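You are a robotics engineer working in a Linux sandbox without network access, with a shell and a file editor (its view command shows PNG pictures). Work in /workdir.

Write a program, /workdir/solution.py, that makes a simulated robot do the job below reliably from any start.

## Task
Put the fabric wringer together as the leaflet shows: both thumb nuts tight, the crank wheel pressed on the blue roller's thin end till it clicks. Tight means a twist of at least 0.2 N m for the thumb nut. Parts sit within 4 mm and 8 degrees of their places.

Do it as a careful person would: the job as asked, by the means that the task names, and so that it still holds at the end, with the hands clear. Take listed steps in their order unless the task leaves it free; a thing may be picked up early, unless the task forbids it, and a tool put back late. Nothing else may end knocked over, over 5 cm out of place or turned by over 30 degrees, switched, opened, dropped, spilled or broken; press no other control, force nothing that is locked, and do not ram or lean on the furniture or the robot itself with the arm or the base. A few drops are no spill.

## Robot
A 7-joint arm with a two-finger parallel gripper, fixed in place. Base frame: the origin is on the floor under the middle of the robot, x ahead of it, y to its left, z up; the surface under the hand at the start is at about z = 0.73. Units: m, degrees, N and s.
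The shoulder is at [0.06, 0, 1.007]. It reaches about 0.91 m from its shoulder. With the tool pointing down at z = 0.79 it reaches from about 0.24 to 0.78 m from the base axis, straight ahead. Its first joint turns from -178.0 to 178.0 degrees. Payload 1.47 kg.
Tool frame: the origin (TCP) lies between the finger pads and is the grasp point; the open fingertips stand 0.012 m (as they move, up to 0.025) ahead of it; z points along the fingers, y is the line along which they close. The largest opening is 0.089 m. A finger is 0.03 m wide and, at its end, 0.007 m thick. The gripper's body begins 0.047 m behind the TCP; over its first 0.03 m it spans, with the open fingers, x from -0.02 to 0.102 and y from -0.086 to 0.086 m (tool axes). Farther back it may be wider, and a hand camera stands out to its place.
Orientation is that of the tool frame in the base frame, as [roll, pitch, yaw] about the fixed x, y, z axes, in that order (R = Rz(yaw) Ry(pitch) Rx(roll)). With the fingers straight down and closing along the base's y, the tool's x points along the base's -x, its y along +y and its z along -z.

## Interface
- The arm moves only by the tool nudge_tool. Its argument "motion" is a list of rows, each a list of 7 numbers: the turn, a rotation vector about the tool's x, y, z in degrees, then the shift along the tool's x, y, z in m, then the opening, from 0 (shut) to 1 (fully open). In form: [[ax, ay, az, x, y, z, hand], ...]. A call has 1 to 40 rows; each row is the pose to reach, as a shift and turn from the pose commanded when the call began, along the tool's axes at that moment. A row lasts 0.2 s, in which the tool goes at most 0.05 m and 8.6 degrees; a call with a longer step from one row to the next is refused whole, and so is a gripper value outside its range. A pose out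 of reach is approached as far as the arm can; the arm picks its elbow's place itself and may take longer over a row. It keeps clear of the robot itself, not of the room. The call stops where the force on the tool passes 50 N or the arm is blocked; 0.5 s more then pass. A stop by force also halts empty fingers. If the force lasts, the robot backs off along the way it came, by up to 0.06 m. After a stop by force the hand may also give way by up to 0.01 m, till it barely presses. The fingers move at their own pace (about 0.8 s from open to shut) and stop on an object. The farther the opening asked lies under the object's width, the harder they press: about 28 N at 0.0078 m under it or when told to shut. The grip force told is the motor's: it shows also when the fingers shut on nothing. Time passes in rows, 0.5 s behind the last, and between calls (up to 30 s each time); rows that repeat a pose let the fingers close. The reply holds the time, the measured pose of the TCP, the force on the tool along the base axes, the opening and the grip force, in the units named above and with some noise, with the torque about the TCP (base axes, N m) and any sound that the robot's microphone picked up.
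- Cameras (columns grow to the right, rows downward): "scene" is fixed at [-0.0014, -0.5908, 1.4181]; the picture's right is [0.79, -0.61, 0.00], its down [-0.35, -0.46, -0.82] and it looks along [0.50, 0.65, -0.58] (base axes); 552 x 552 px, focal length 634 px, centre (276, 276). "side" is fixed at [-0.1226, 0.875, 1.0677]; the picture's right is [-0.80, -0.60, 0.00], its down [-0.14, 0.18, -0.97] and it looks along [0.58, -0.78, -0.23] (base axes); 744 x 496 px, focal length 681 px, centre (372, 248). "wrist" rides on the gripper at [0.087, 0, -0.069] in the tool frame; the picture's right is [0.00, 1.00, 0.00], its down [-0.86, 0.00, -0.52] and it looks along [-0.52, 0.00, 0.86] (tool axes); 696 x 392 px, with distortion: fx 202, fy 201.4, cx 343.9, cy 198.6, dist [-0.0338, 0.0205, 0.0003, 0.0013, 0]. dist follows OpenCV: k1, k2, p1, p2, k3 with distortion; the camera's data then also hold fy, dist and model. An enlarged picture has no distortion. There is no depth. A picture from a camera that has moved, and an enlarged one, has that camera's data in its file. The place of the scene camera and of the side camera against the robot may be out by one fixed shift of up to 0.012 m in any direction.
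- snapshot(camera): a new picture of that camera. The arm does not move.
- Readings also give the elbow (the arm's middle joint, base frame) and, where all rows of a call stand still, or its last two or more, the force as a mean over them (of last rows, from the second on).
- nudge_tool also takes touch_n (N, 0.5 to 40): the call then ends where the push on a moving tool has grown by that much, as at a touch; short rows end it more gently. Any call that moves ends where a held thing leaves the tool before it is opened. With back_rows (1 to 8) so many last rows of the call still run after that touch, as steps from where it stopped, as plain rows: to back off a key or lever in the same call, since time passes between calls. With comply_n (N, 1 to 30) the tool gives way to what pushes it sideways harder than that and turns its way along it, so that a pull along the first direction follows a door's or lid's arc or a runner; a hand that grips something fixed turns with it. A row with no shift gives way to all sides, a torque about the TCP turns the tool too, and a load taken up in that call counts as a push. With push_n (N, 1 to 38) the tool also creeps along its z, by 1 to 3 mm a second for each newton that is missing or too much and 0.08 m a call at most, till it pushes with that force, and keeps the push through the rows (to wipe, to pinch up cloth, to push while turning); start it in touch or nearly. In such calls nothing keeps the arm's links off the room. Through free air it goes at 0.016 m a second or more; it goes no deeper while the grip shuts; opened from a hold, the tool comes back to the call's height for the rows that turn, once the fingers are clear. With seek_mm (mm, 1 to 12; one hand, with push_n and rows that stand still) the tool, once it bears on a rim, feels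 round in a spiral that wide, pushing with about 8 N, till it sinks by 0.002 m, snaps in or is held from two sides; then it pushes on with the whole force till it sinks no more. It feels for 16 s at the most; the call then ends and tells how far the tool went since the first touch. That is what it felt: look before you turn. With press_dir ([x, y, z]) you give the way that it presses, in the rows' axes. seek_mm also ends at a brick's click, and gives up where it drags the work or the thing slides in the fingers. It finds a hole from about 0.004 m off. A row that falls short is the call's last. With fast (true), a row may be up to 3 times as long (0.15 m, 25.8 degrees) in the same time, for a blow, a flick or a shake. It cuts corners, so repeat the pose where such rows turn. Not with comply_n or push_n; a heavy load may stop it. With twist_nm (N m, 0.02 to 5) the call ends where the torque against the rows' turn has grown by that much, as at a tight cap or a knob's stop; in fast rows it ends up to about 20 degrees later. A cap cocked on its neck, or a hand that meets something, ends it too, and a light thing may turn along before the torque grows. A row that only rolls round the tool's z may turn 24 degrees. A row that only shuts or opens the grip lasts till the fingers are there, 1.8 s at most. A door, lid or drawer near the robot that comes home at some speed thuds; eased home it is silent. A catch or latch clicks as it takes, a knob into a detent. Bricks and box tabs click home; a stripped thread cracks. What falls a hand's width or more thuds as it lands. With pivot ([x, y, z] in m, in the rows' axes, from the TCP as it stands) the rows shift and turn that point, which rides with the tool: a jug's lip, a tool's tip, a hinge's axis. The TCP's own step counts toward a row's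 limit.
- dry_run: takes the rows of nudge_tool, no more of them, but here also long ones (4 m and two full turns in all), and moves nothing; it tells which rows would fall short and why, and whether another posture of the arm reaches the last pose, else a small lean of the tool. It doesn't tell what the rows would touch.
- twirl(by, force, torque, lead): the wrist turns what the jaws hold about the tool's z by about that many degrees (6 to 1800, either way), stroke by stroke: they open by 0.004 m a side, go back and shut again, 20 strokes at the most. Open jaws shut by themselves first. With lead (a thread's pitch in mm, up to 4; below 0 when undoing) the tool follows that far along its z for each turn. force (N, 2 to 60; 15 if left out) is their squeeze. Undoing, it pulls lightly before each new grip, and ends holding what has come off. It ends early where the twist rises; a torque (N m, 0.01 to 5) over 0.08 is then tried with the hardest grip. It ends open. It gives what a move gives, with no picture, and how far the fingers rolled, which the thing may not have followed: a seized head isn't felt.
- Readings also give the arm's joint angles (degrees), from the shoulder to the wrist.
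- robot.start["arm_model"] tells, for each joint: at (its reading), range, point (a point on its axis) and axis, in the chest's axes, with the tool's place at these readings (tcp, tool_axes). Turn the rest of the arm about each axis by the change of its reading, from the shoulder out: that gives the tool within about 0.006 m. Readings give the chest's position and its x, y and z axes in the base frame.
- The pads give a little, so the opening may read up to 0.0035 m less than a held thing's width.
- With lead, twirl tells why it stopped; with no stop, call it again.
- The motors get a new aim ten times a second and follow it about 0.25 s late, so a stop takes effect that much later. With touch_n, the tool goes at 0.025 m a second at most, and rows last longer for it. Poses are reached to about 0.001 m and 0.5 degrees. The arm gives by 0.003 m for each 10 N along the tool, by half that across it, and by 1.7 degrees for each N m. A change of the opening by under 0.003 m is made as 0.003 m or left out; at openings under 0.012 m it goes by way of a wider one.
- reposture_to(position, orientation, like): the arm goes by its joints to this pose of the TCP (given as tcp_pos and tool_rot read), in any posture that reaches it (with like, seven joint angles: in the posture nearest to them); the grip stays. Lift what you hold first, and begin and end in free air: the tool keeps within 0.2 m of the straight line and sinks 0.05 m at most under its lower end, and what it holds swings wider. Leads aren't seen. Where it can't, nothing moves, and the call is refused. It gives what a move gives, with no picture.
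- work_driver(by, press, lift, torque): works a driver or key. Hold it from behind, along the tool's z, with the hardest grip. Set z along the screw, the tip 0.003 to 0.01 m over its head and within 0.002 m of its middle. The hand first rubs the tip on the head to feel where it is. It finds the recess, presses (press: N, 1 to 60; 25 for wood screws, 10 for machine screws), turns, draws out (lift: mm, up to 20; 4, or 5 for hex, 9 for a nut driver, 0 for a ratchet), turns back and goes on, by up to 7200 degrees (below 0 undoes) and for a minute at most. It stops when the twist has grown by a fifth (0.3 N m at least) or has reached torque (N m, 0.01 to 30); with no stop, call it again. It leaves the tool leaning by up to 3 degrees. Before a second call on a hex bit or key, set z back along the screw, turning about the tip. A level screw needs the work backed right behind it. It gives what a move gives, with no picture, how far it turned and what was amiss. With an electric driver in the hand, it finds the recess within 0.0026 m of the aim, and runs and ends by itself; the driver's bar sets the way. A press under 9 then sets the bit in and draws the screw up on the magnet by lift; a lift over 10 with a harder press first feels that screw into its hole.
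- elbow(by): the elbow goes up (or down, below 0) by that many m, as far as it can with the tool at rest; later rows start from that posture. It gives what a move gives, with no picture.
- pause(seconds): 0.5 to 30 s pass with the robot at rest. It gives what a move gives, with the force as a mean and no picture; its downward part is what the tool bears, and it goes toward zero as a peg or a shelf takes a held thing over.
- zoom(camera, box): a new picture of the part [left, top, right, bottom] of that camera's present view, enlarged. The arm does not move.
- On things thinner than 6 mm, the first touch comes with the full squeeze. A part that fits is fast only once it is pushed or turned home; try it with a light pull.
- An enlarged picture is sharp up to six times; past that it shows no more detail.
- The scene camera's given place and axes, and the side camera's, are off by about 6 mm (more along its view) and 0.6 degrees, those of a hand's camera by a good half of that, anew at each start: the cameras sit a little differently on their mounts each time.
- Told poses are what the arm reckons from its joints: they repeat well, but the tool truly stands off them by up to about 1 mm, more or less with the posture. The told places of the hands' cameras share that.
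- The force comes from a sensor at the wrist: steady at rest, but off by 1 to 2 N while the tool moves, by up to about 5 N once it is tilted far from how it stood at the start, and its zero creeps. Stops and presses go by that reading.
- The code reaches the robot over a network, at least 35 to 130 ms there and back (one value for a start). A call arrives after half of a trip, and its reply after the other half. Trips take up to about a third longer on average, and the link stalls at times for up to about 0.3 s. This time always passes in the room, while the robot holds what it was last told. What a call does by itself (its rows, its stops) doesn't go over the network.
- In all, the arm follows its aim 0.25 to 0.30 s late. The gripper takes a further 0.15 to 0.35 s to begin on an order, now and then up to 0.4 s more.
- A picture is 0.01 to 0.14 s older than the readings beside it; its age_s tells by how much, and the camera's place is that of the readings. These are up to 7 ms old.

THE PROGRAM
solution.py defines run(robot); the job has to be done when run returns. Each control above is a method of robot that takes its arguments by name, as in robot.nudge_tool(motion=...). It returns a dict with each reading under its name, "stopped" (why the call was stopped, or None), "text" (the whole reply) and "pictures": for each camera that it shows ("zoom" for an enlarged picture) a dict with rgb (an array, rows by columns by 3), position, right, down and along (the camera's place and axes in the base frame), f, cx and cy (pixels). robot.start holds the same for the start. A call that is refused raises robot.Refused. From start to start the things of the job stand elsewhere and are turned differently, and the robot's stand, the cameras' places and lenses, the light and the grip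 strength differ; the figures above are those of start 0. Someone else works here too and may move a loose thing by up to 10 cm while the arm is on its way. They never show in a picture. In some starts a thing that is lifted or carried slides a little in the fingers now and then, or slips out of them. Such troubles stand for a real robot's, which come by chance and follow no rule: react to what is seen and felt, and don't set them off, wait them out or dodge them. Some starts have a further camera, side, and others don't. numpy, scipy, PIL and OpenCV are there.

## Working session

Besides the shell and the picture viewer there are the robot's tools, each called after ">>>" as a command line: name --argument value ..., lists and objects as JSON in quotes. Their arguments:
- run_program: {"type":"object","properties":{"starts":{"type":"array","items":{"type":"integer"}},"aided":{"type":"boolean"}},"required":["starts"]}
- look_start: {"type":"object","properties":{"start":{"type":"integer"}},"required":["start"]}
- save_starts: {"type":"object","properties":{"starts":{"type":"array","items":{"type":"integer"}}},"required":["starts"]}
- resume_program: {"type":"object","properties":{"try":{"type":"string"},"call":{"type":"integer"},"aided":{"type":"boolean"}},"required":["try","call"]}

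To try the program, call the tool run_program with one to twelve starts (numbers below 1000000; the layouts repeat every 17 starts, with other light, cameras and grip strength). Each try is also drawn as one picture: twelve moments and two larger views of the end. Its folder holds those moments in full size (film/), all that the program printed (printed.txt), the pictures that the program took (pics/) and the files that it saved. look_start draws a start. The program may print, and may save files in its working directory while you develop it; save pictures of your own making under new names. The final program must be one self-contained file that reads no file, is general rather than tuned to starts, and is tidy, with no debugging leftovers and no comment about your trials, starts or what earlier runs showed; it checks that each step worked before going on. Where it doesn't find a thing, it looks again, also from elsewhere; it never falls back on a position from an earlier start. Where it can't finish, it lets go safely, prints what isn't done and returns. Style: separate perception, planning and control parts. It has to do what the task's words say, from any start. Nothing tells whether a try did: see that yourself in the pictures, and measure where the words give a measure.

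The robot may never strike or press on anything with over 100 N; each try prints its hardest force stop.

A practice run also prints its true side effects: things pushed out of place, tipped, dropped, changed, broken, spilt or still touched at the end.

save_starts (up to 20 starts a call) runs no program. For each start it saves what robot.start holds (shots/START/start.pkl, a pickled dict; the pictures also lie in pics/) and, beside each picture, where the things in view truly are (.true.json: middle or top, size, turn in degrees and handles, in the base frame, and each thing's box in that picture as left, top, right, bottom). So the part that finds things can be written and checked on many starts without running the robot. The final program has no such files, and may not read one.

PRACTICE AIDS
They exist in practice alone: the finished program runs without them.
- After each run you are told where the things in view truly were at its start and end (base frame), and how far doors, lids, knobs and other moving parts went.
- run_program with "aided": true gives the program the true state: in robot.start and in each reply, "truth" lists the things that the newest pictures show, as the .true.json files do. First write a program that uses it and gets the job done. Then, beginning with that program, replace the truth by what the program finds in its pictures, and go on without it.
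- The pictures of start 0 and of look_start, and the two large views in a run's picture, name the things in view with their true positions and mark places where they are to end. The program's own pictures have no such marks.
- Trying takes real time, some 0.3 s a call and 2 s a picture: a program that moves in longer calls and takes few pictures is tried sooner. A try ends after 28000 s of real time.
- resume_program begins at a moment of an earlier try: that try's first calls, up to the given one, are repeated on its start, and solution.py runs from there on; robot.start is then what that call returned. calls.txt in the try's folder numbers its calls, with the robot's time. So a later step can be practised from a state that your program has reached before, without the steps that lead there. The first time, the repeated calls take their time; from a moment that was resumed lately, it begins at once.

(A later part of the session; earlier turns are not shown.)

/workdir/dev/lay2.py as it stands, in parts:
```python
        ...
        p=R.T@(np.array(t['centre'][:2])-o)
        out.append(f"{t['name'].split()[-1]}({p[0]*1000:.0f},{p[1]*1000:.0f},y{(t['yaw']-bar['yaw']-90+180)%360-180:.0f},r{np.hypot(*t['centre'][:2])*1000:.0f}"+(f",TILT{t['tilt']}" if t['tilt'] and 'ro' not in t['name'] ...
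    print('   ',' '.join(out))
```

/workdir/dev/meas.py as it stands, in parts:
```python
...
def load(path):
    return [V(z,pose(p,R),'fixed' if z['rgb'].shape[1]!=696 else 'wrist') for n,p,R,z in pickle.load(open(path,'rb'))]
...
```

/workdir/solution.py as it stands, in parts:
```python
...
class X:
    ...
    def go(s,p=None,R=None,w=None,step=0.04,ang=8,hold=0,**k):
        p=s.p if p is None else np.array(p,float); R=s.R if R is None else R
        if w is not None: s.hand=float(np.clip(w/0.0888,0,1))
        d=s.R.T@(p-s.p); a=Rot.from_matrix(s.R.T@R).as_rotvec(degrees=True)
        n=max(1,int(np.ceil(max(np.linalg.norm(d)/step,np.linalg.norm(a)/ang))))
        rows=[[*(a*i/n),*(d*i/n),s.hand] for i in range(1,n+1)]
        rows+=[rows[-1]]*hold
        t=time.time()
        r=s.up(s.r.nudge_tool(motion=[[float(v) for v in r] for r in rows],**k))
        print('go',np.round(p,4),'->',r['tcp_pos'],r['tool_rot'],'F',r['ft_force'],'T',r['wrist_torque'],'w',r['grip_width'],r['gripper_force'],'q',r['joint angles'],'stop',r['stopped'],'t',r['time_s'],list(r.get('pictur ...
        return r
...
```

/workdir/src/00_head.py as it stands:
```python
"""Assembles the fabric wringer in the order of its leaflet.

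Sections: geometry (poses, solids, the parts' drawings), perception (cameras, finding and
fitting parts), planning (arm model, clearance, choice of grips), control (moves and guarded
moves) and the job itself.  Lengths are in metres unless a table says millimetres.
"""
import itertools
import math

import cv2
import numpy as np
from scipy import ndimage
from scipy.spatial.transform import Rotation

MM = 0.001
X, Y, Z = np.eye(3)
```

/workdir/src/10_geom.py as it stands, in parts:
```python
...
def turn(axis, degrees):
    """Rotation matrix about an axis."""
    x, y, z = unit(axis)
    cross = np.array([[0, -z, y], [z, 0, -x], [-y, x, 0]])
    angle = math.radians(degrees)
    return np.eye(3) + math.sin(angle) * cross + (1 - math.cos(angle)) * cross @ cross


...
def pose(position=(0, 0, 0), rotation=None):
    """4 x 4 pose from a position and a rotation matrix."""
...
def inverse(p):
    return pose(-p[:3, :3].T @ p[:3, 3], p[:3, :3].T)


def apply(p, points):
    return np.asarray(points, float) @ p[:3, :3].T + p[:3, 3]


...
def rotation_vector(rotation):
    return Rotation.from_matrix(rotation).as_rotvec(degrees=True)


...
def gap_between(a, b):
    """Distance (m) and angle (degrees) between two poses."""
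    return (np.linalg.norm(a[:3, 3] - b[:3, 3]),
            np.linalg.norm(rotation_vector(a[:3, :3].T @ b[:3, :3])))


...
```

View /workdir/dev/m.png

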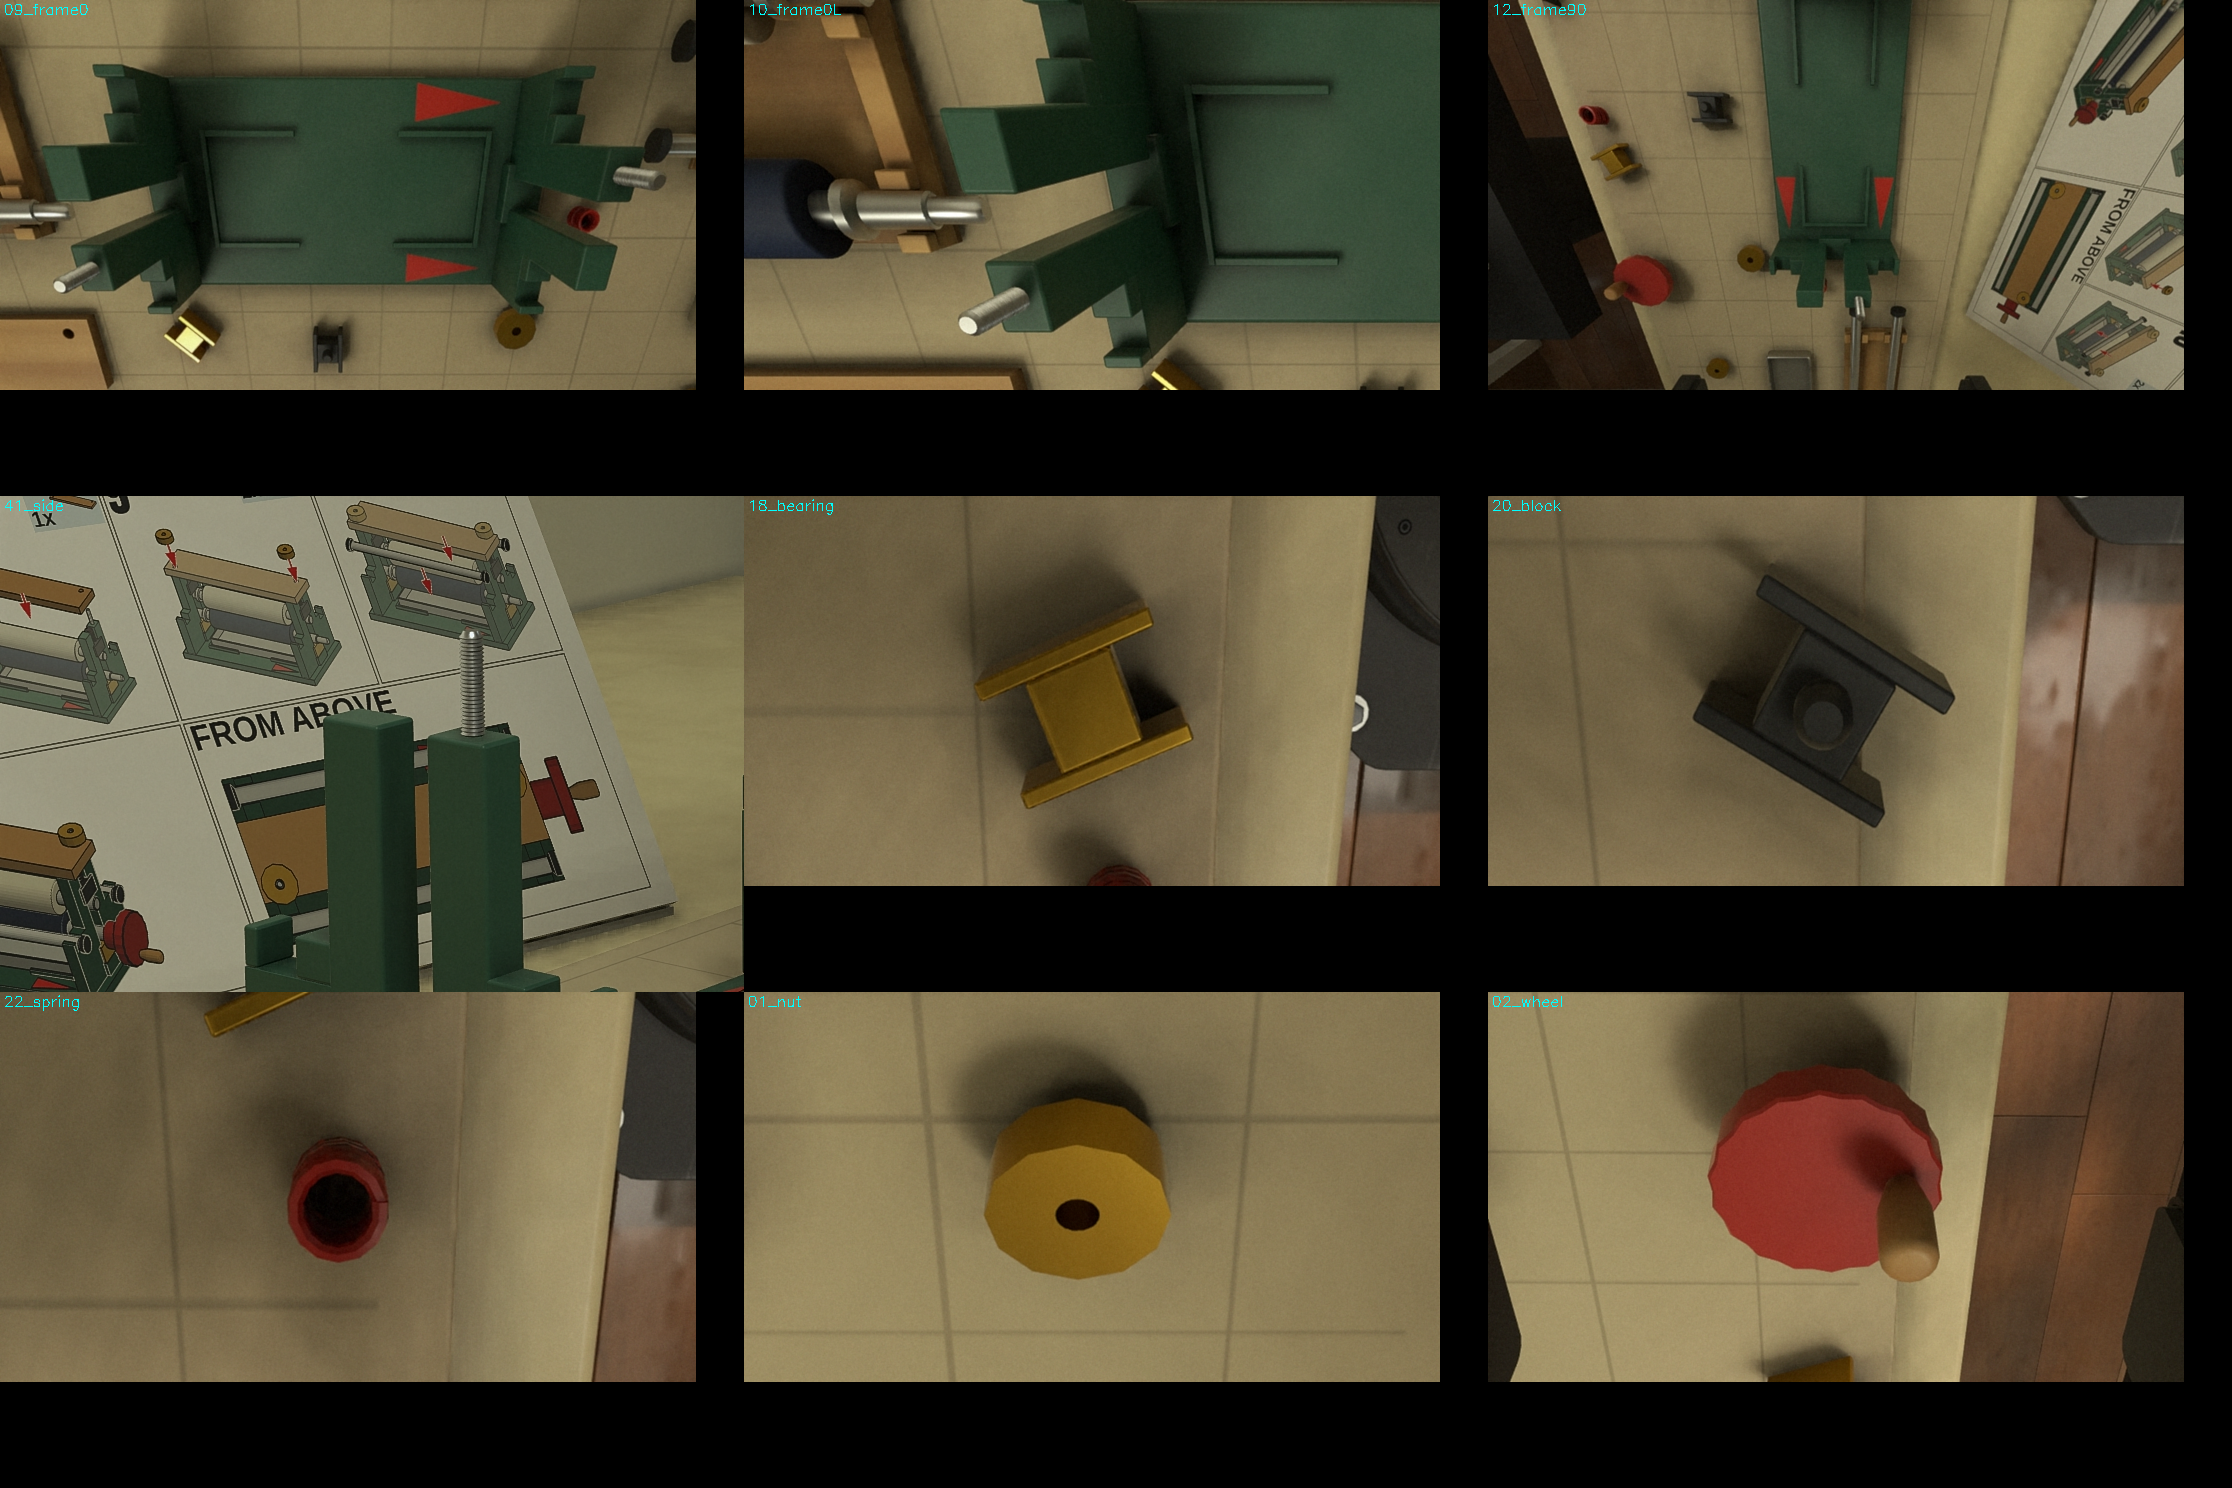

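View /workdir/dev/m2.png

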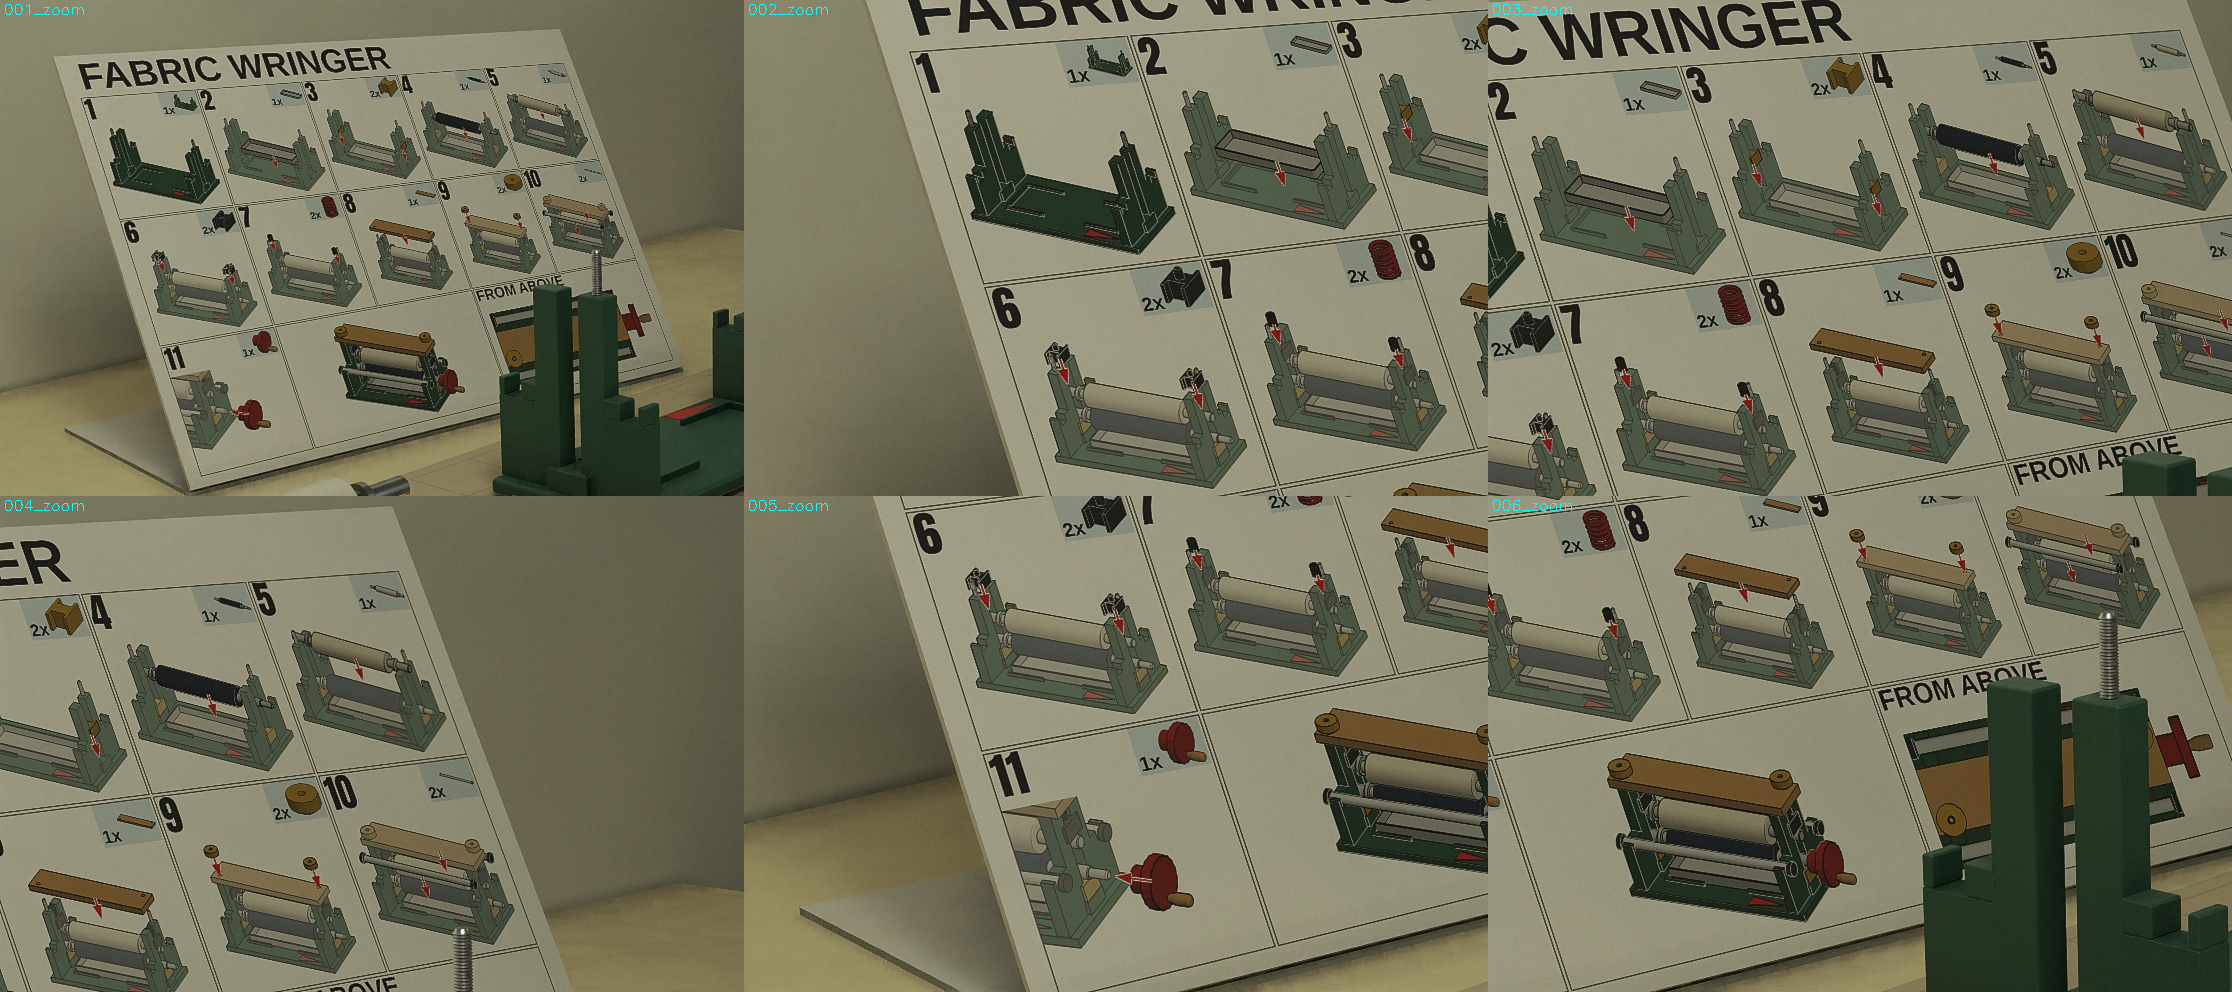

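```bash
cd /workdir; grep -a '^raw' runs/006_start0/printed.txt | cut -c1-230; grep -a -A22 '^time_s' runs/006_start0/printed.txt | cut -c1-200 | head -20; ls runs/006_start0; cat runs/006_start0/calls.txt | head -8 | cut -c1-200
```

```text
raw [0 0 0] [0 0 0] 1 {} moved [-0.5  0.1  0.4] [0.  0.1 0. ] [0.5004, 0.1, 0.9608] [179.9, 0.0, 0.2] 11.3 [0.1, -0.1, 0.1]
raw [0 0 0] [0 0 0] 1 {} moved [ 0.1 -0.1 -0.1] [0. 0. 0.] [0.5005, 0.1001, 0.9609] [179.9, 0.0, 0.2] 12.1 [-0.1, 0.0, 0.0]
raw [0 0 0] [0 0 0] 1 {} moved [-0.   0.1  0. ] [0. 0. 0.] [0.5005, 0.1, 0.9609] [179.9, 0.0, 0.2] 12.9 [0.0, -0.1, 0.1]
raw [0 0 0] [0.3 0.  0. ] 1 {} moved [ 0.  -0.1 -0. ] [0. 0. 0.] [0.5005, 0.1001, 0.9609] [179.9, 0.0, 0.2] 13.7 [0.1, -0.2, 0.0]
raw [0 0 0] [0.3 0.  0. ] 1 {} moved [0. 0. 0.] [0. 0. 0.] [0.5005, 0.1001, 0.9609] [179.9, 0.0, 0.2] 14.5 [0.0, -0.2, 0.1]
raw [0 0 0] [0.3 0.  0. ] 1 {} moved [0.8 0.6 0.2] [0. 0. 0.] [0.5013, 0.0995, 0.9607] [179.9, 0.0, 0.2] 15.3 [0.0, -0.1, 0.2]
raw [0 0 0] [0.3 0.  0. ] 1 {} moved [ 0.  -0.1 -0. ] [0. 0. 0.] [0.5013, 0.0996, 0.9607] [179.9, 0.0, 0.2] 16.1 [-0.2, -0.2, 0.0]
raw [0 0 0] [-0.3  0.   0. ] 1 {} moved [0. 0. 0.] [0. 0. 0.] [0.5013, 0.0996, 0.9607] [179.9, 0.0, 0.2] 16.9 [-0.1, -0.1, 0.1]
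raw [0 0 0] [-0.3  0.   0. ] 1 {} moved [0. 0. 0.] [0. 0. 0.] [0.5013, 0.0996, 0.9607] [179.9, 0.0, 0.2] 17.8 [0.0, -0.3, 0.0]
raw [0 0 0] [-0.3  0.   0. ] 1 {} moved [-0.8 -1.  -0. ] [0. 0. 0.] [0.5005, 0.1006, 0.9607] [179.9, 0.0, 0.2] 18.6 [0.1, 0.0, 0.0]
raw [0 0 0] [-0.3  0.   0. ] 1 {} moved [ 0.1  0.1 -0.1] [0. 0. 0.] [0.5006, 0.1005, 0.9608] [179.9, 0.0, 0.2] 19.4 [0.0, -0.1, 0.1]
raw [0 0 0] [0. 1. 0.] 1 {} moved [0.2 1.8 0.1] [0. 0. 0.] [0.5008, 0.0987, 0.9607] [179.9, 0.0, 0.2] 20.2 [0.1, 0.1, 0.1]
raw [0 0 0] [0. 1. 0.] 1 {} moved [-0.8  0.9  0. ] [-0.  -0.   0.1] [0.5, 0.0978, 0.9607] [179.9, 0.0, 0.1] 21.0 [0.3, 0.0, 0.4]
raw [0 0 0] [0. 1. 0.] 1 {} moved [ 0.8  0.5 -0.2] [0. 0. 0.] [0.5008, 0.0973, 0.9609] [179.9, 0.0, 0.1] 21.8 [0.3, 0.0, 0.1]
raw [0 0 0] [ 0. -1.  0.] 3 {} moved [-0.9 -0.7  0.2] [ 0.   0.  -0.1] [0.4999, 0.098, 0.9607] [179.9, 0.0, 0.2] 23.0 [0.1, -0.1, 0.1]
raw [0 0 0] [ 0. -1.  0.] 3 {} moved [ 0.7 -0.9 -0.1] [0. 0. 0.] [0.5006, 0.0989, 0.9608] [179.9, 0.0, 0.2] 24.2 [0.0, 0.0, 0.3]
raw [0 0 0] [ 0. -1.  0.] 3 {} moved [-0.1 -1.4 -0.1] [0. 0. 0.] [0.5005, 0.1003, 0.9609] [179.9, 0.0, 0.2] 25.4 [0.1, 0.0, 0.1]
raw [0.2 0.  0. ] [0 0 0] 1 {} moved [0. 0. 0.] [0. 0. 0.] [0.5005, 0.1003, 0.9609] [179.9, 0.0, 0.2] 26.4 [0.1, -0.1, 0.3]
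raw [0.2 0.  0. ] [0 0 0] 1 {} moved [-0.1  0.1  0.1] [0.4 0.3 0.1] [0.5004, 0.1002, 0.9608] [-179.7, -0.3, 0.1] 27.3 [0.1, -0.2, 0.3]
raw [0.2 0.  0. ] [0 0 0] 1 {} moved [ 0.1  0.2 -0.2] [ 0.3 -0.4  0. ] [0.5005, 0.1, 0.961] [-179.4, 0.1, 0.1] 28.1 [-0.1, -0.1, 0.4]
raw [-0.2  0.   0. ] [0 0 0] 1 {} moved [ 0.  -0.1  0.2] [-0.  -0.  -0.1] [0.5005, 0.1001, 0.9608] [-179.4, 0.1, 0.2] 28.9 [-0.1, -0.1, 0.5]
raw [-0.2  0.   0. ] [0 0 0] 1 {} moved [-0.1 -0.4 -0.1] [-0.5  0.1 -0. ] [0.5004, 0.1005, 0.9609] [-179.9, 0.0, 0.2] 29.7 [-0.2, 0.6, 0.0]
raw [-0.2  0.   0. ] [0 0 0] 1 {} moved [ 0.  -0.1  0. ] [ 0.1 -0.1  0.1] [0.5004, 0.1006, 0.9609] [-179.8, 0.1, 0.1] 30.5 [-0.2, 0.1, 0.3]
raw [0 0 0] [ 0.  0. 20.] 1 {} moved [-0.1  0.9 20.5] [0. 0. 0.] [0.5003, 0.0998, 0.9404] [-179.8, 0.1, 0.1] 31.3 [0.1, -0.1, 0.2]
raw [0 0 0] [  0.   0. -20.] 1 {} moved [ -0.2  -0.3 -20.5] [0.  0.1 0.1] [0.5001, 0.1, 0.9609] [-179.8, 0.0, 0.0] 32.1 [0.2, 0.1, 0.6]
raw [0 0 0] [ 0.  0. 20.] 1 {} moved [ 0.  -0.1 20.6] [-0.  -0.2 -0.1] [0.5001, 0.1002, 0.9403] [-179.8, 0.2, 0.1] 32.9 [-0.4, 0.2, 0.1]
raw [0 0 0] [  0.   0. -20.] 1 {} moved [ -0.2   0.  -20. ] [ 0.   0.2 -0. ] [0.5, 0.1001, 0.9603] [-179.8, 0.0, 0.1] 33.7 [0.2, -0.2, 0.4]
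raw [0 0 0] [ 0.  0. 20.] 1 {} moved [ 0.7  0.1 19.8] [-0.  -0.1  0. ] [0.5007, 0.1001, 0.9405] [-179.8, 0.1, 0.1] 34.5 [-0.1, -0.1, 0.3]
raw [0 0 0] [  0.   0. -20.] 1 {} moved [ -0.6  -0.3 -19.6] [0. 0. 0.] [0.5001, 0.1003, 0.9601] [-179.8, 0.1, 0.1] 35.4 [-0.5, -0.2, -0.1]
raw [0 0 0] [ 0.  0. 20.] 1 {} moved [-0.2  0.6 19.7] [0. 0. 0.] [0.4999, 0.0998, 0.9404] [-179.8, 0.1, 0.1] 36.2 [-0.4, 0.0, 0.3]
raw [0 0 0] [  0.   0. -20.] 1 {} moved [ -0.   -0.4 -19.9] [0. 0. 0.] [0.4999, 0.1001, 0.9603] [-179.8, 0.1, 0.1] 37.0 [-0.5, -0.2, 0.5]
raw [0 0 0] [ 0.  0. 20.] 1 {'touch_n': 5} moved [ 0.1  0.3 20.1] [0. 0. 0.] [0.5, 0.0999, 0.9402] [-179.8, 0.1, 0.1] 38.4 [-0.1, -0.1, 0.2]
raw [0 0 0] [  0.   0. -20.] 1 {'touch_n': 5} moved [ -0.2  -0.5 -20.6] [ 0.   0.1 -0. ] [0.4998, 0.1003, 0.9608] [-179.8, 0.0, 0.1] 39.8 [0.1, -0.1, 0.2]
raw [0 0 0] [ 0.  0. 20.] 1 {'touch_n': 5} moved [ 0.5  0.1 20.7] [-0.  -0.2  0. ] [0.5003, 0.1003, 0.9401] [-179.8, 0.2, 0.1] 41.2 [0.0, -0.2, 0.2]
raw [0 0 0] [  0.   0. -20.] 1 {'touch_n': 5} moved [ -0.6   0.4 -20.9] [ 0.   0.2 -0. ] [0.4998, 0.0998, 0.961] [-179.8, 0.0, 0.1] 42.6 [0.0, -0.2, 0.0]
raw [0 0 0] [ 0.  0. 20.] 1 {'touch_n': 5} moved [ 0.2 -0.1 20.8] [-0.  -0.1  0. ] [0.5, 0.1, 0.9402] [-179.8, 0.1, 0.1] 44.0 [-0.1, -0.3, 0.2]
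raw [0 0 0] [  0.   0. -20.] 1 {'touch_n': 5} moved [ -0.   -0.1 -20.3] [ 0.   0.1 -0. ] [0.5, 0.1, 0.9605] [-179.8, 0.0, 0.1] 45.4 [0.0, -0.1, 0.2]
raw [0 0 0] [ 0.  0. 20.] 1 {'touch_n': 5} moved [ 0.   0.1 19.2] [-0.  -0.1  0. ] [0.5, 0.1, 0.9413] [-179.8, 0.1, 0.1] 47.6 [-0.1, -0.1, 0.6]
raw [0 0 0] [  0.   0. -20.] 1 {'touch_n': 5} moved [ -0.   -0.5 -20. ] [0. 0. 0.] [0.5, 0.1004, 0.9613] [-179.8, 0.1, 0.1] 49.0 [0.0, -0.1, 0.2]
raw [0 0 0] [ 0.  0. 20.] 10 {} moved [ 0.5  0.1 20.4] [0. 0. 0.] [0.5005, 0.1004, 0.9409] [-179.8, 0.1, 0.1] 51.6 [-0.3, 0.0, 0.3]
raw [0 0 0] [  0.   0. -20.] 10 {} moved [ -0.3  -0.3 -19.8] [0. 0. 0.] [0.5002, 0.1006, 0.9607] [-179.8, 0.1, 0.1] 55.0 [0.0, -0.1, 0.3]
raw [0 0 0] [ 0.  0. 20.] 10 {} moved [-0.4  0.7 20.8] [0. 0. 0.] [0.4998, 0.1, 0.9399] [-179.8, 0.1, 0.1] 57.6 [-0.1, -0.2, 0.3]
raw [0 0 0] [  0.   0. -20.] 10 {} moved [  0.1  -0.2 -20.3] [0. 0. 0.] [0.4999, 0.1001, 0.9602] [-179.8, 0.1, 0.1] 60.2 [0.0, 0.0, 0.2]
raw [0 0 0] [ 0.  0. 20.] 10 {} moved [ 0.7 -0.1 20.5] [0. 0. 0.] [0.5006, 0.1003, 0.9397] [-179.8, 0.1, 0.1] 62.8 [-0.2, 0.0, 0.2]
raw [0 0 0] [  0.   0. -20.] 10 {} moved [ -0.5   0.3 -20.9] [0. 0. 0.] [0.5001, 0.0999, 0.9606] [-179.8, 0.1, 0.1] 65.4 [-0.3, 0.0, 0.4]
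raw [0 0 0] [ 0.  0. 20.] 10 {} moved [ 0.4  0.1 20.9] [0. 0. 0.] [0.5005, 0.0999, 0.9397] [-179.8, 0.1, 0.1] 68.0 [-0.1, 0.1, 0.3]
raw [0 0 0] [  0.   0. -20.] 10 {} moved [ -0.3  -0.2 -20.7] [0. 0. 0.] [0.5002, 0.1, 0.9604] [-179.8, 0.1, 0.1] 70.6 [0.1, -0.3, 0.5]
time_s: 72.2
tcp_pos: [0.5002, 0.1001, 0.9601]
tool_rot: [-179.8, 0.1, 0.1]
ft_force: [0.0, -0.2, 0.4]
mean force: [0.01, -0.23, 0.34]
wrist_torque: [0.02, -0.01, 0.0]
grip_width: 0.0888
gripper_force: 0.1
joint angles: [4.3, -2.9, 8.3, 121.4, 0.7, 61.5, 12.1]
elbow: [0.096, 0.0101, 1.302]
chest position: [0.0001, -0.0, 1.007]
chest axes: [[1.0, 0.0, 0.0], [0.0, 1.0, 0.0], [0.0, 0.0, 1.0]]
go [ 0.2894 -0.1525  0.96  ] -> [0.29, -0.1517, 0.9611] [179.7, -0.2, -20.0] F [-0.1, -0.1, 0.3] T [0.02, -0.01, 0.0] w 0.0888 0.0 q [-18.4, -40.9, -12.7, 152.0, -9.2, 68.3, -4.7] stop None t 75.4 [] 
go [ 0.2894 -0.1525  0.827 ] -> [0.2893, -0.1523, 0.8271] [-179.7, 0.1, -20.0] F [-0.1, -0.1, 0.2] T [0.02, 0.0, -0.01] w 0.0888 0.1 q [-18.6, -25.1, -17.5, 165.9, -11.3, 38.9, -5.6] stop None t 77.1 
zoom nut [282.  91. 407. 161.] (390, 696, 3) {'position': array([ 0.3709, -0.1825,  0.8963]), 'right': array([-0.342 , -0.9397, -0.0051]), 'down': array([-0.8044,  0.2899,  0.5185]), 'along': array([-
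go [ 0.2893 -0.1523  0.96  ] -> [0.2892, -0.1519, 0.9597] [-179.7, 0.1, -20.0] F [0.1, -0.3, 0.2] T [0.05, 0.01, -0.01] w 0.0888 0.0 q [-18.4, -40.7, -13.2, 152.0, -8.9, 68.3, -5.2] stop None t 79.4 [
go [ 0.343 -0.215  0.96 ] -> [0.343, -0.2158, 0.9595] [179.9, 0.2, -90.0] F [-0.2, -0.1, 0.2] T [0.02, -0.04, -0.01] w 0.0888 0.1 q [-32.6, -21.5, -4.4, 139.4, -1.7, 62.2, 54.2] stop None t 81.8 [] 
go [ 0.343 -0.215  0.807] -> [0.3429, -0.2156, 0.8074] [179.9, -0.3, -90.2] F [-0.1, -0.1, 0.2] T [0.02, -0.01, 0.0] w 0.0888 0.0 q [-32.1, -4.1, -5.2, 152.0, -1.2, 32.0, 53.9] stop None t 83.4 [] 
zoom nut [285. 216. 402. 282.] (390, 696, 3) {'position': array([ 0.3428, -0.3022,  0.8769]), 'right': array([-1.0e+00,  3.7e-03,  6.0e-04]), 'down': array([0.0035, 0.8586, 0.5126]), 'along': array([ 
go [ 0.3429 -0.2156  0.96  ] -> [0.3416, -0.2154, 0.9597] [180.0, -0.4, -90.2] F [0.2, -0.3, 0.5] T [0.03, 0.04, -0.01] w 0.0888 0.0 q [-32.1, -22.1, -4.7, 140.0, -2.3, 61.8, 54.8] stop None t 84.9 []
calls.txt
film
film.png
log.pkl
pics
printed.txt
solution.py
1 1.4 s nudge_tool
2 6.6 s reposture_to
3 9.3 s reposture_to
4 10.5 s nudge_tool
5 11.3 s nudge_tool
6 12.1 s nudge_tool
7 12.9 s nudge_tool
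8 13.7 s nudge_tool
```

```bash
cd /workdir; cat > dev/tlib.py <<'EOF'
import pickle
def down(yaw,pitch=0,roll=0): return turn(Z,yaw)@turn(X,180)@turn(Y,pitch)@turn(X,roll)
def tip(w): return 0.012+math.sqrt(0.055**2-(0.035465-(0.0889-w)/2)**2)-0.042039
class T:
    def __init__(s,robot):
        s.r=robot; s.up(robot.start); s.aim=s.tool.copy(); s.hand=min(1,s.w/0.0888); s.log=[]; s.n=0
    def up(s,r):
        s.last=r; s.tool=pose(r['tcp_pos'],Rotation.from_euler('xyz',r['tool_rot'],degrees=True).as_matrix()); s.w=r['grip_width']; s.F=np.array(r.get('mean force') or r['ft_force']); return r
    def say(s,tag,r):
        extra=[l for l in r['text'].split('\n') if not any(l.startswith(k) for k in ('time_s','tcp_pos','tool_rot','ft_force','wrist_t','grip','joint','elbow','chest','mean force','truth'))]
        print(tag,'->',r['tcp_pos'],r['tool_rot'],'F',s.F.tolist(),'T',r['wrist_torque'],'w',r['grip_width'],r['gripper_force'],'q',np.round(r['joint angles']).astype(int).tolist(),'t',r['time_s'],r['stopped'] or '',' | '.join(extra)[:400])
    def path(s,poses,w=None,step=0.04,ang=8,hold=0,tag='go',**k):
        if w is not None: s.hand=float(np.clip(w/0.0888,0,1))
        P=[]; a=s.aim
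        for b in poses:
            d,g=gap_between(a,b); n=max(1,math.ceil(max(d/step,g/ang)-1e-6)); rv=rotation_vector(a[:3,:3].T@b[:3,:3])
            P+=[pose(a[:3,3]+(b[:3,3]-a[:3,3])*i/n,a[:3,:3]@Rotation.from_rotvec(rv*i/n,degrees=True).as_matrix()) for i in range(1,n+1)]; a=b
        P+=[P[-1]]*hold
        while P:
            Q,P=P[:40],P[40:]
            rows=[[*map(float,rotation_vector(m[:3,:3])),*map(float,m[:3,3]),s.hand] for m in (inverse(s.aim)@p for p in Q)]
            r=s.up(s.r.nudge_tool(motion=rows,**k)); s.say(f'{tag} {np.round(Q[-1][:3,3],4).tolist()} {k or ""}',r)
            if r['stopped'] or any(x in k for x in('push_n','comply_n')): s.aim=s.tool.copy(); break
            s.aim=Q[-1].copy()
        return r
    def go(s,p=None,R=None,**k):
        return s.path([pose(s.aim[:3,3] if p is None else p,s.aim[:3,:3] if R is None else R)],**k)
    def by(s,d,**k): return s.go(s.aim[:3,3]+d,**k)
    def grip(s,w): return s.go(w=w,tag='grip')
    def sync(s):
        e=s.tool[:3,3]-s.aim[:3,3]; s.aim[:3,3]+=e-np.clip(e,-.0005,.0005)
    def pause(s,t=0.6):
        r=s.up(s.r.pause(seconds=t)); s.say('pause',r); return r
    def rep(s,p,R,like=None):
        k={} if like is None else dict(like=[float(v) for v in like])
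        r=s.up(s.r.reposture_to(position=[float(v) for v in p],orientation=[float(v) for v in Rotation.from_matrix(R).as_euler('xyz',degrees=True)],**k))
        s.say('rep',r); s.aim=pose(p,R); return r
    def zoom(s,cam,P,half,name=''):
        if cam=='wrist':
            c=np.array([[0,1,0],[-.8564,0,-.5165],[-.5165,0,.8564]])@(apply(inverse(s.tool),P)-[0.087,0,-0.069]); f,cx,cy,W,H=202,344,198,696,392
        else:
            z=pickle.load(open('/workdir/shots/%d/start.pkl'%START,'rb'))['pictures'][cam] if cam not in s.r.start.get('pictures',{}) else s.r.start['pictures'][cam]
            c=np.array([z['right'],z['down'],z['along']])@(np.array(P)-z['position']); f,cx,cy=z['f'],z['cx'],z['cy']; H,W=z['rgb'].shape[:2]
        u=cx+f*c[0]/c[2]; v=cy+f*c[1]/c[2]; h=min(max(f*half/c[2],H/12),H/2-1); w=h*W/H
        l=min(max(u-w,0),W-2*w); t=min(max(v-h,0),H-2*h)
        r=s.r.zoom(camera=cam,box=[float(x) for x in(l,t,l+2*w,t+2*h)]); z=r['pictures']['zoom']
        s.log.append((name,s.tool[:3,3].copy(),s.tool[:3,:3].copy(),z)); cv2.imwrite(f'z{len(s.log)-1:02d}_{name}.png',z['rgb'][:,:,::-1])
        print('zoom',len(s.log)-1,name); return r
    def truth(s,r,names):
        for t in r.get('truth',[]) if isinstance(r.get('truth'),list) else r.get('truth',{}).get('things',[]):
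            if any(n in t['name'] for n in names): print('   TRUE',t['name'],t['centre'],t['yaw'],t['tilt'],t['foot_top_z'])
    def done(s):
        pickle.dump(s.log,open('log.pkl','wb')); print('.'*2500)
EOF
cat > dev/t1.py <<'EOF'
START=0
def run(robot):
    x=T(robot)
    try: job(x)
    finally: x.done()
F=pose([0.499,0.102,0.739],turn(Z,-90))
def fp(a,b,c): return apply(F,np.array([a,b,c])*MM)
def job(x):
    x.go([0.40,0.0,1.05])
    x.rep([0.40,0.0,1.05],down(90),like=[0,-10,0,110,0,80,-90])
    # pan
    R=down(90); P=np.array([0.438,-0.228-0.02,0.739])
    x.go(P+[0,0,0.12],R,w=0.075); x.go(P+[0,0,0.003+tip(.054)]); x.pause(); x.grip(0); x.go(P+[0,0,0.1]); x.pause()
    x.zoom('wrist',x.tool[:3,3],0.08,'pan')
    x.go(P+[0,0,0.23]); x.go(fp(20,0,230)); x.go(fp(20,0,14+26+12)); x.pause(); x.zoom('wrist',fp(0,0,20),0.08,'pan')
    x.by([0,0,-0.02],touch_n=4,step=0.004); x.pause(); x.go(hold=2); x.grip(0.07); x.by([0,0,0.19]); x.go(hold=2)
    x.truth(x.zoom('wrist',fp(0,0,20),0.1,'pan'),['pan','frame'])
    # bearings
    for (bx,by,yaw),e in (((0.404,0.214,-45),-1),((0.298,0.074,-68),1)):
        P=np.array([bx,by,0.739]); R=down(yaw+90)
        x.go(P+[0,0,0.23],R,w=0.036); x.go(P+[0,0,0.010+tip(.02)]); x.pause(); x.grip(0); x.go(P+[0,0,0.23]); x.pause()
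        x.zoom('wrist',x.tool[:3,3]-[0,0,0.025],0.03,'bearing')
        x.go(fp(e*105,0,230),down(0)); x.go(fp(e*105,0,135+35+5)); x.pause()
        x.zoom('wrist',fp(e*105,0,135),0.03,'bearing'); x.zoom('side' if e<0 else 'scene',fp(e*105,0,140),0.04,'bearing')
        r=x.go(fp(e*105,0,100),touch_n=5,step=0.004); x.pause()
        for k in range(6):
            if x.tool[2,3]<0.739+0.15: break
            x.by([0,0,0.003]); d=[(1,0),(-1,0),(0,1),(0,-1),(1,1),(-1,-1)][k]
            x.go(fp(e*105+.7*d[0],.7*d[1],173)); r=x.go(fp(e*105+.7*d[0],.7*d[1],100),touch_n=5,step=0.004); x.pause()
        x.zoom('wrist',fp(e*105,0,100),0.05,'bearing'); x.zoom('side' if e<0 else 'scene',fp(e*105,0,120),0.07,'bearing')
        x.by([0,0,0.002]); x.grip(0.032); x.pause(1); x.by([0,0,0.11])
        x.truth(x.zoom('side' if e<0 else 'scene',fp(e*105,0,60),0.07,'bearing'),['bearing','frame'])
EOF
cat src/00_head.py src/10_geom.py dev/tlib.py dev/t1.py > solution.py
```

```text
(no output)
```

>>> run_program --starts '[0]' --aided true

```text
start 0: the program ran to its end; ended at 107 s after 87 calls; force stops 0; side effects: none; picture: runs/007_start0/film.png
truly, at the start (base frame, m): wringer frame middle [0.499, 0.102, 0.819], turned -90.0 degrees; drip pan middle [0.438, -0.228, 0.747], turned -90.0 degrees; blue drive roller middle [0.489, 0.397, 0.764], turned 180.0 degrees; white roller middle [0.561, 0.407, 0.764], turned 180.0 degrees; top bar middle [0.389, 0.407, 0.745], turned -90.0 degrees; brass bearing middle [0.404, 0.214, 0.748], turned -45.0 degrees; pressure block middle [0.28, 0.197, 0.752], turned 60.0 degrees; red spring middle [0.292, 0.11, 0.749], turned -168.0 degrees; guide rod middle [0.523, -0.198, 0.757], turned 0.0 degrees; brass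 bearing middle [0.298, 0.074, 0.748], turned -68.0 degrees; pressure block middle [0.393, 0.116, 0.752], turned -91.0 degrees; red spring middle [0.482, -0.05, 0.749], turned -165.0 degrees; guide rod middle [0.571, -0.198, 0.757], turned 0.0 degrees; thumb nut middle [0.408, -0.019, 0.746], turned -84.0 degrees; thumb nut middle [0.343, -0.172, 0.746], turned -90.0 degrees; crank wheel middle [0.295, -0.039, 0.767], turned -177.0 degrees
truly, at the end (base frame, m): wringer frame middle [0.498, 0.102, 0.819], turned -90.0 degrees; drip pan middle [0.499, 0.102, 0.762], turned -90.0 degrees; blue drive roller middle [0.489, 0.397, 0.764], turned 180.0 degrees; white roller middle [0.561, 0.407, 0.764], turned 180.0 degrees; top bar middle [0.389, 0.407, 0.745], turned -90.0 degrees; brass bearing middle [0.402, 0.242, 0.748], turned -12.0 degrees; pressure block middle [0.28, 0.197, 0.752], turned 60.0 degrees; red spring middle [0.293, 0.111, 0.749], turned -163.0 degrees; guide rod middle [0.523, -0.198, 0.757], turned 0.0 degrees; brass bearing middle [0.498, -0.002, 0.775], turned -90.0 degrees; pressure block middle [0.393, 0.116, 0.752], turned -91.0 degrees; red spring middle [0.482, -0.05, 0.749], turned -165.0 degrees; guide rod middle [0.571, -0.198, 0.757], turned 0.0 degrees; thumb nut middle [0.408, -0.019, 0.746], turned -84.0 degrees; thumb nut middle [0.343, -0.172, 0.746], turned -90.0 degrees; crank wheel middle [0.295, -0.039, 0.767], turned -177.0 degrees
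................................................................................................................................................................................................................................................................................................................................................................................................................................................................................................................................................................................................................................................................................................................................................................................................................................................................................................................................................................................................................................................................................................................................................................................................................................................................................................................................................................................................................................................................................................................................................................................................................................................................................................................................................................................................................................................................................................................................................................................................................................................................................................................................................................................................................................................................................................................................................................................................................................................................................................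...................................................................................................
```

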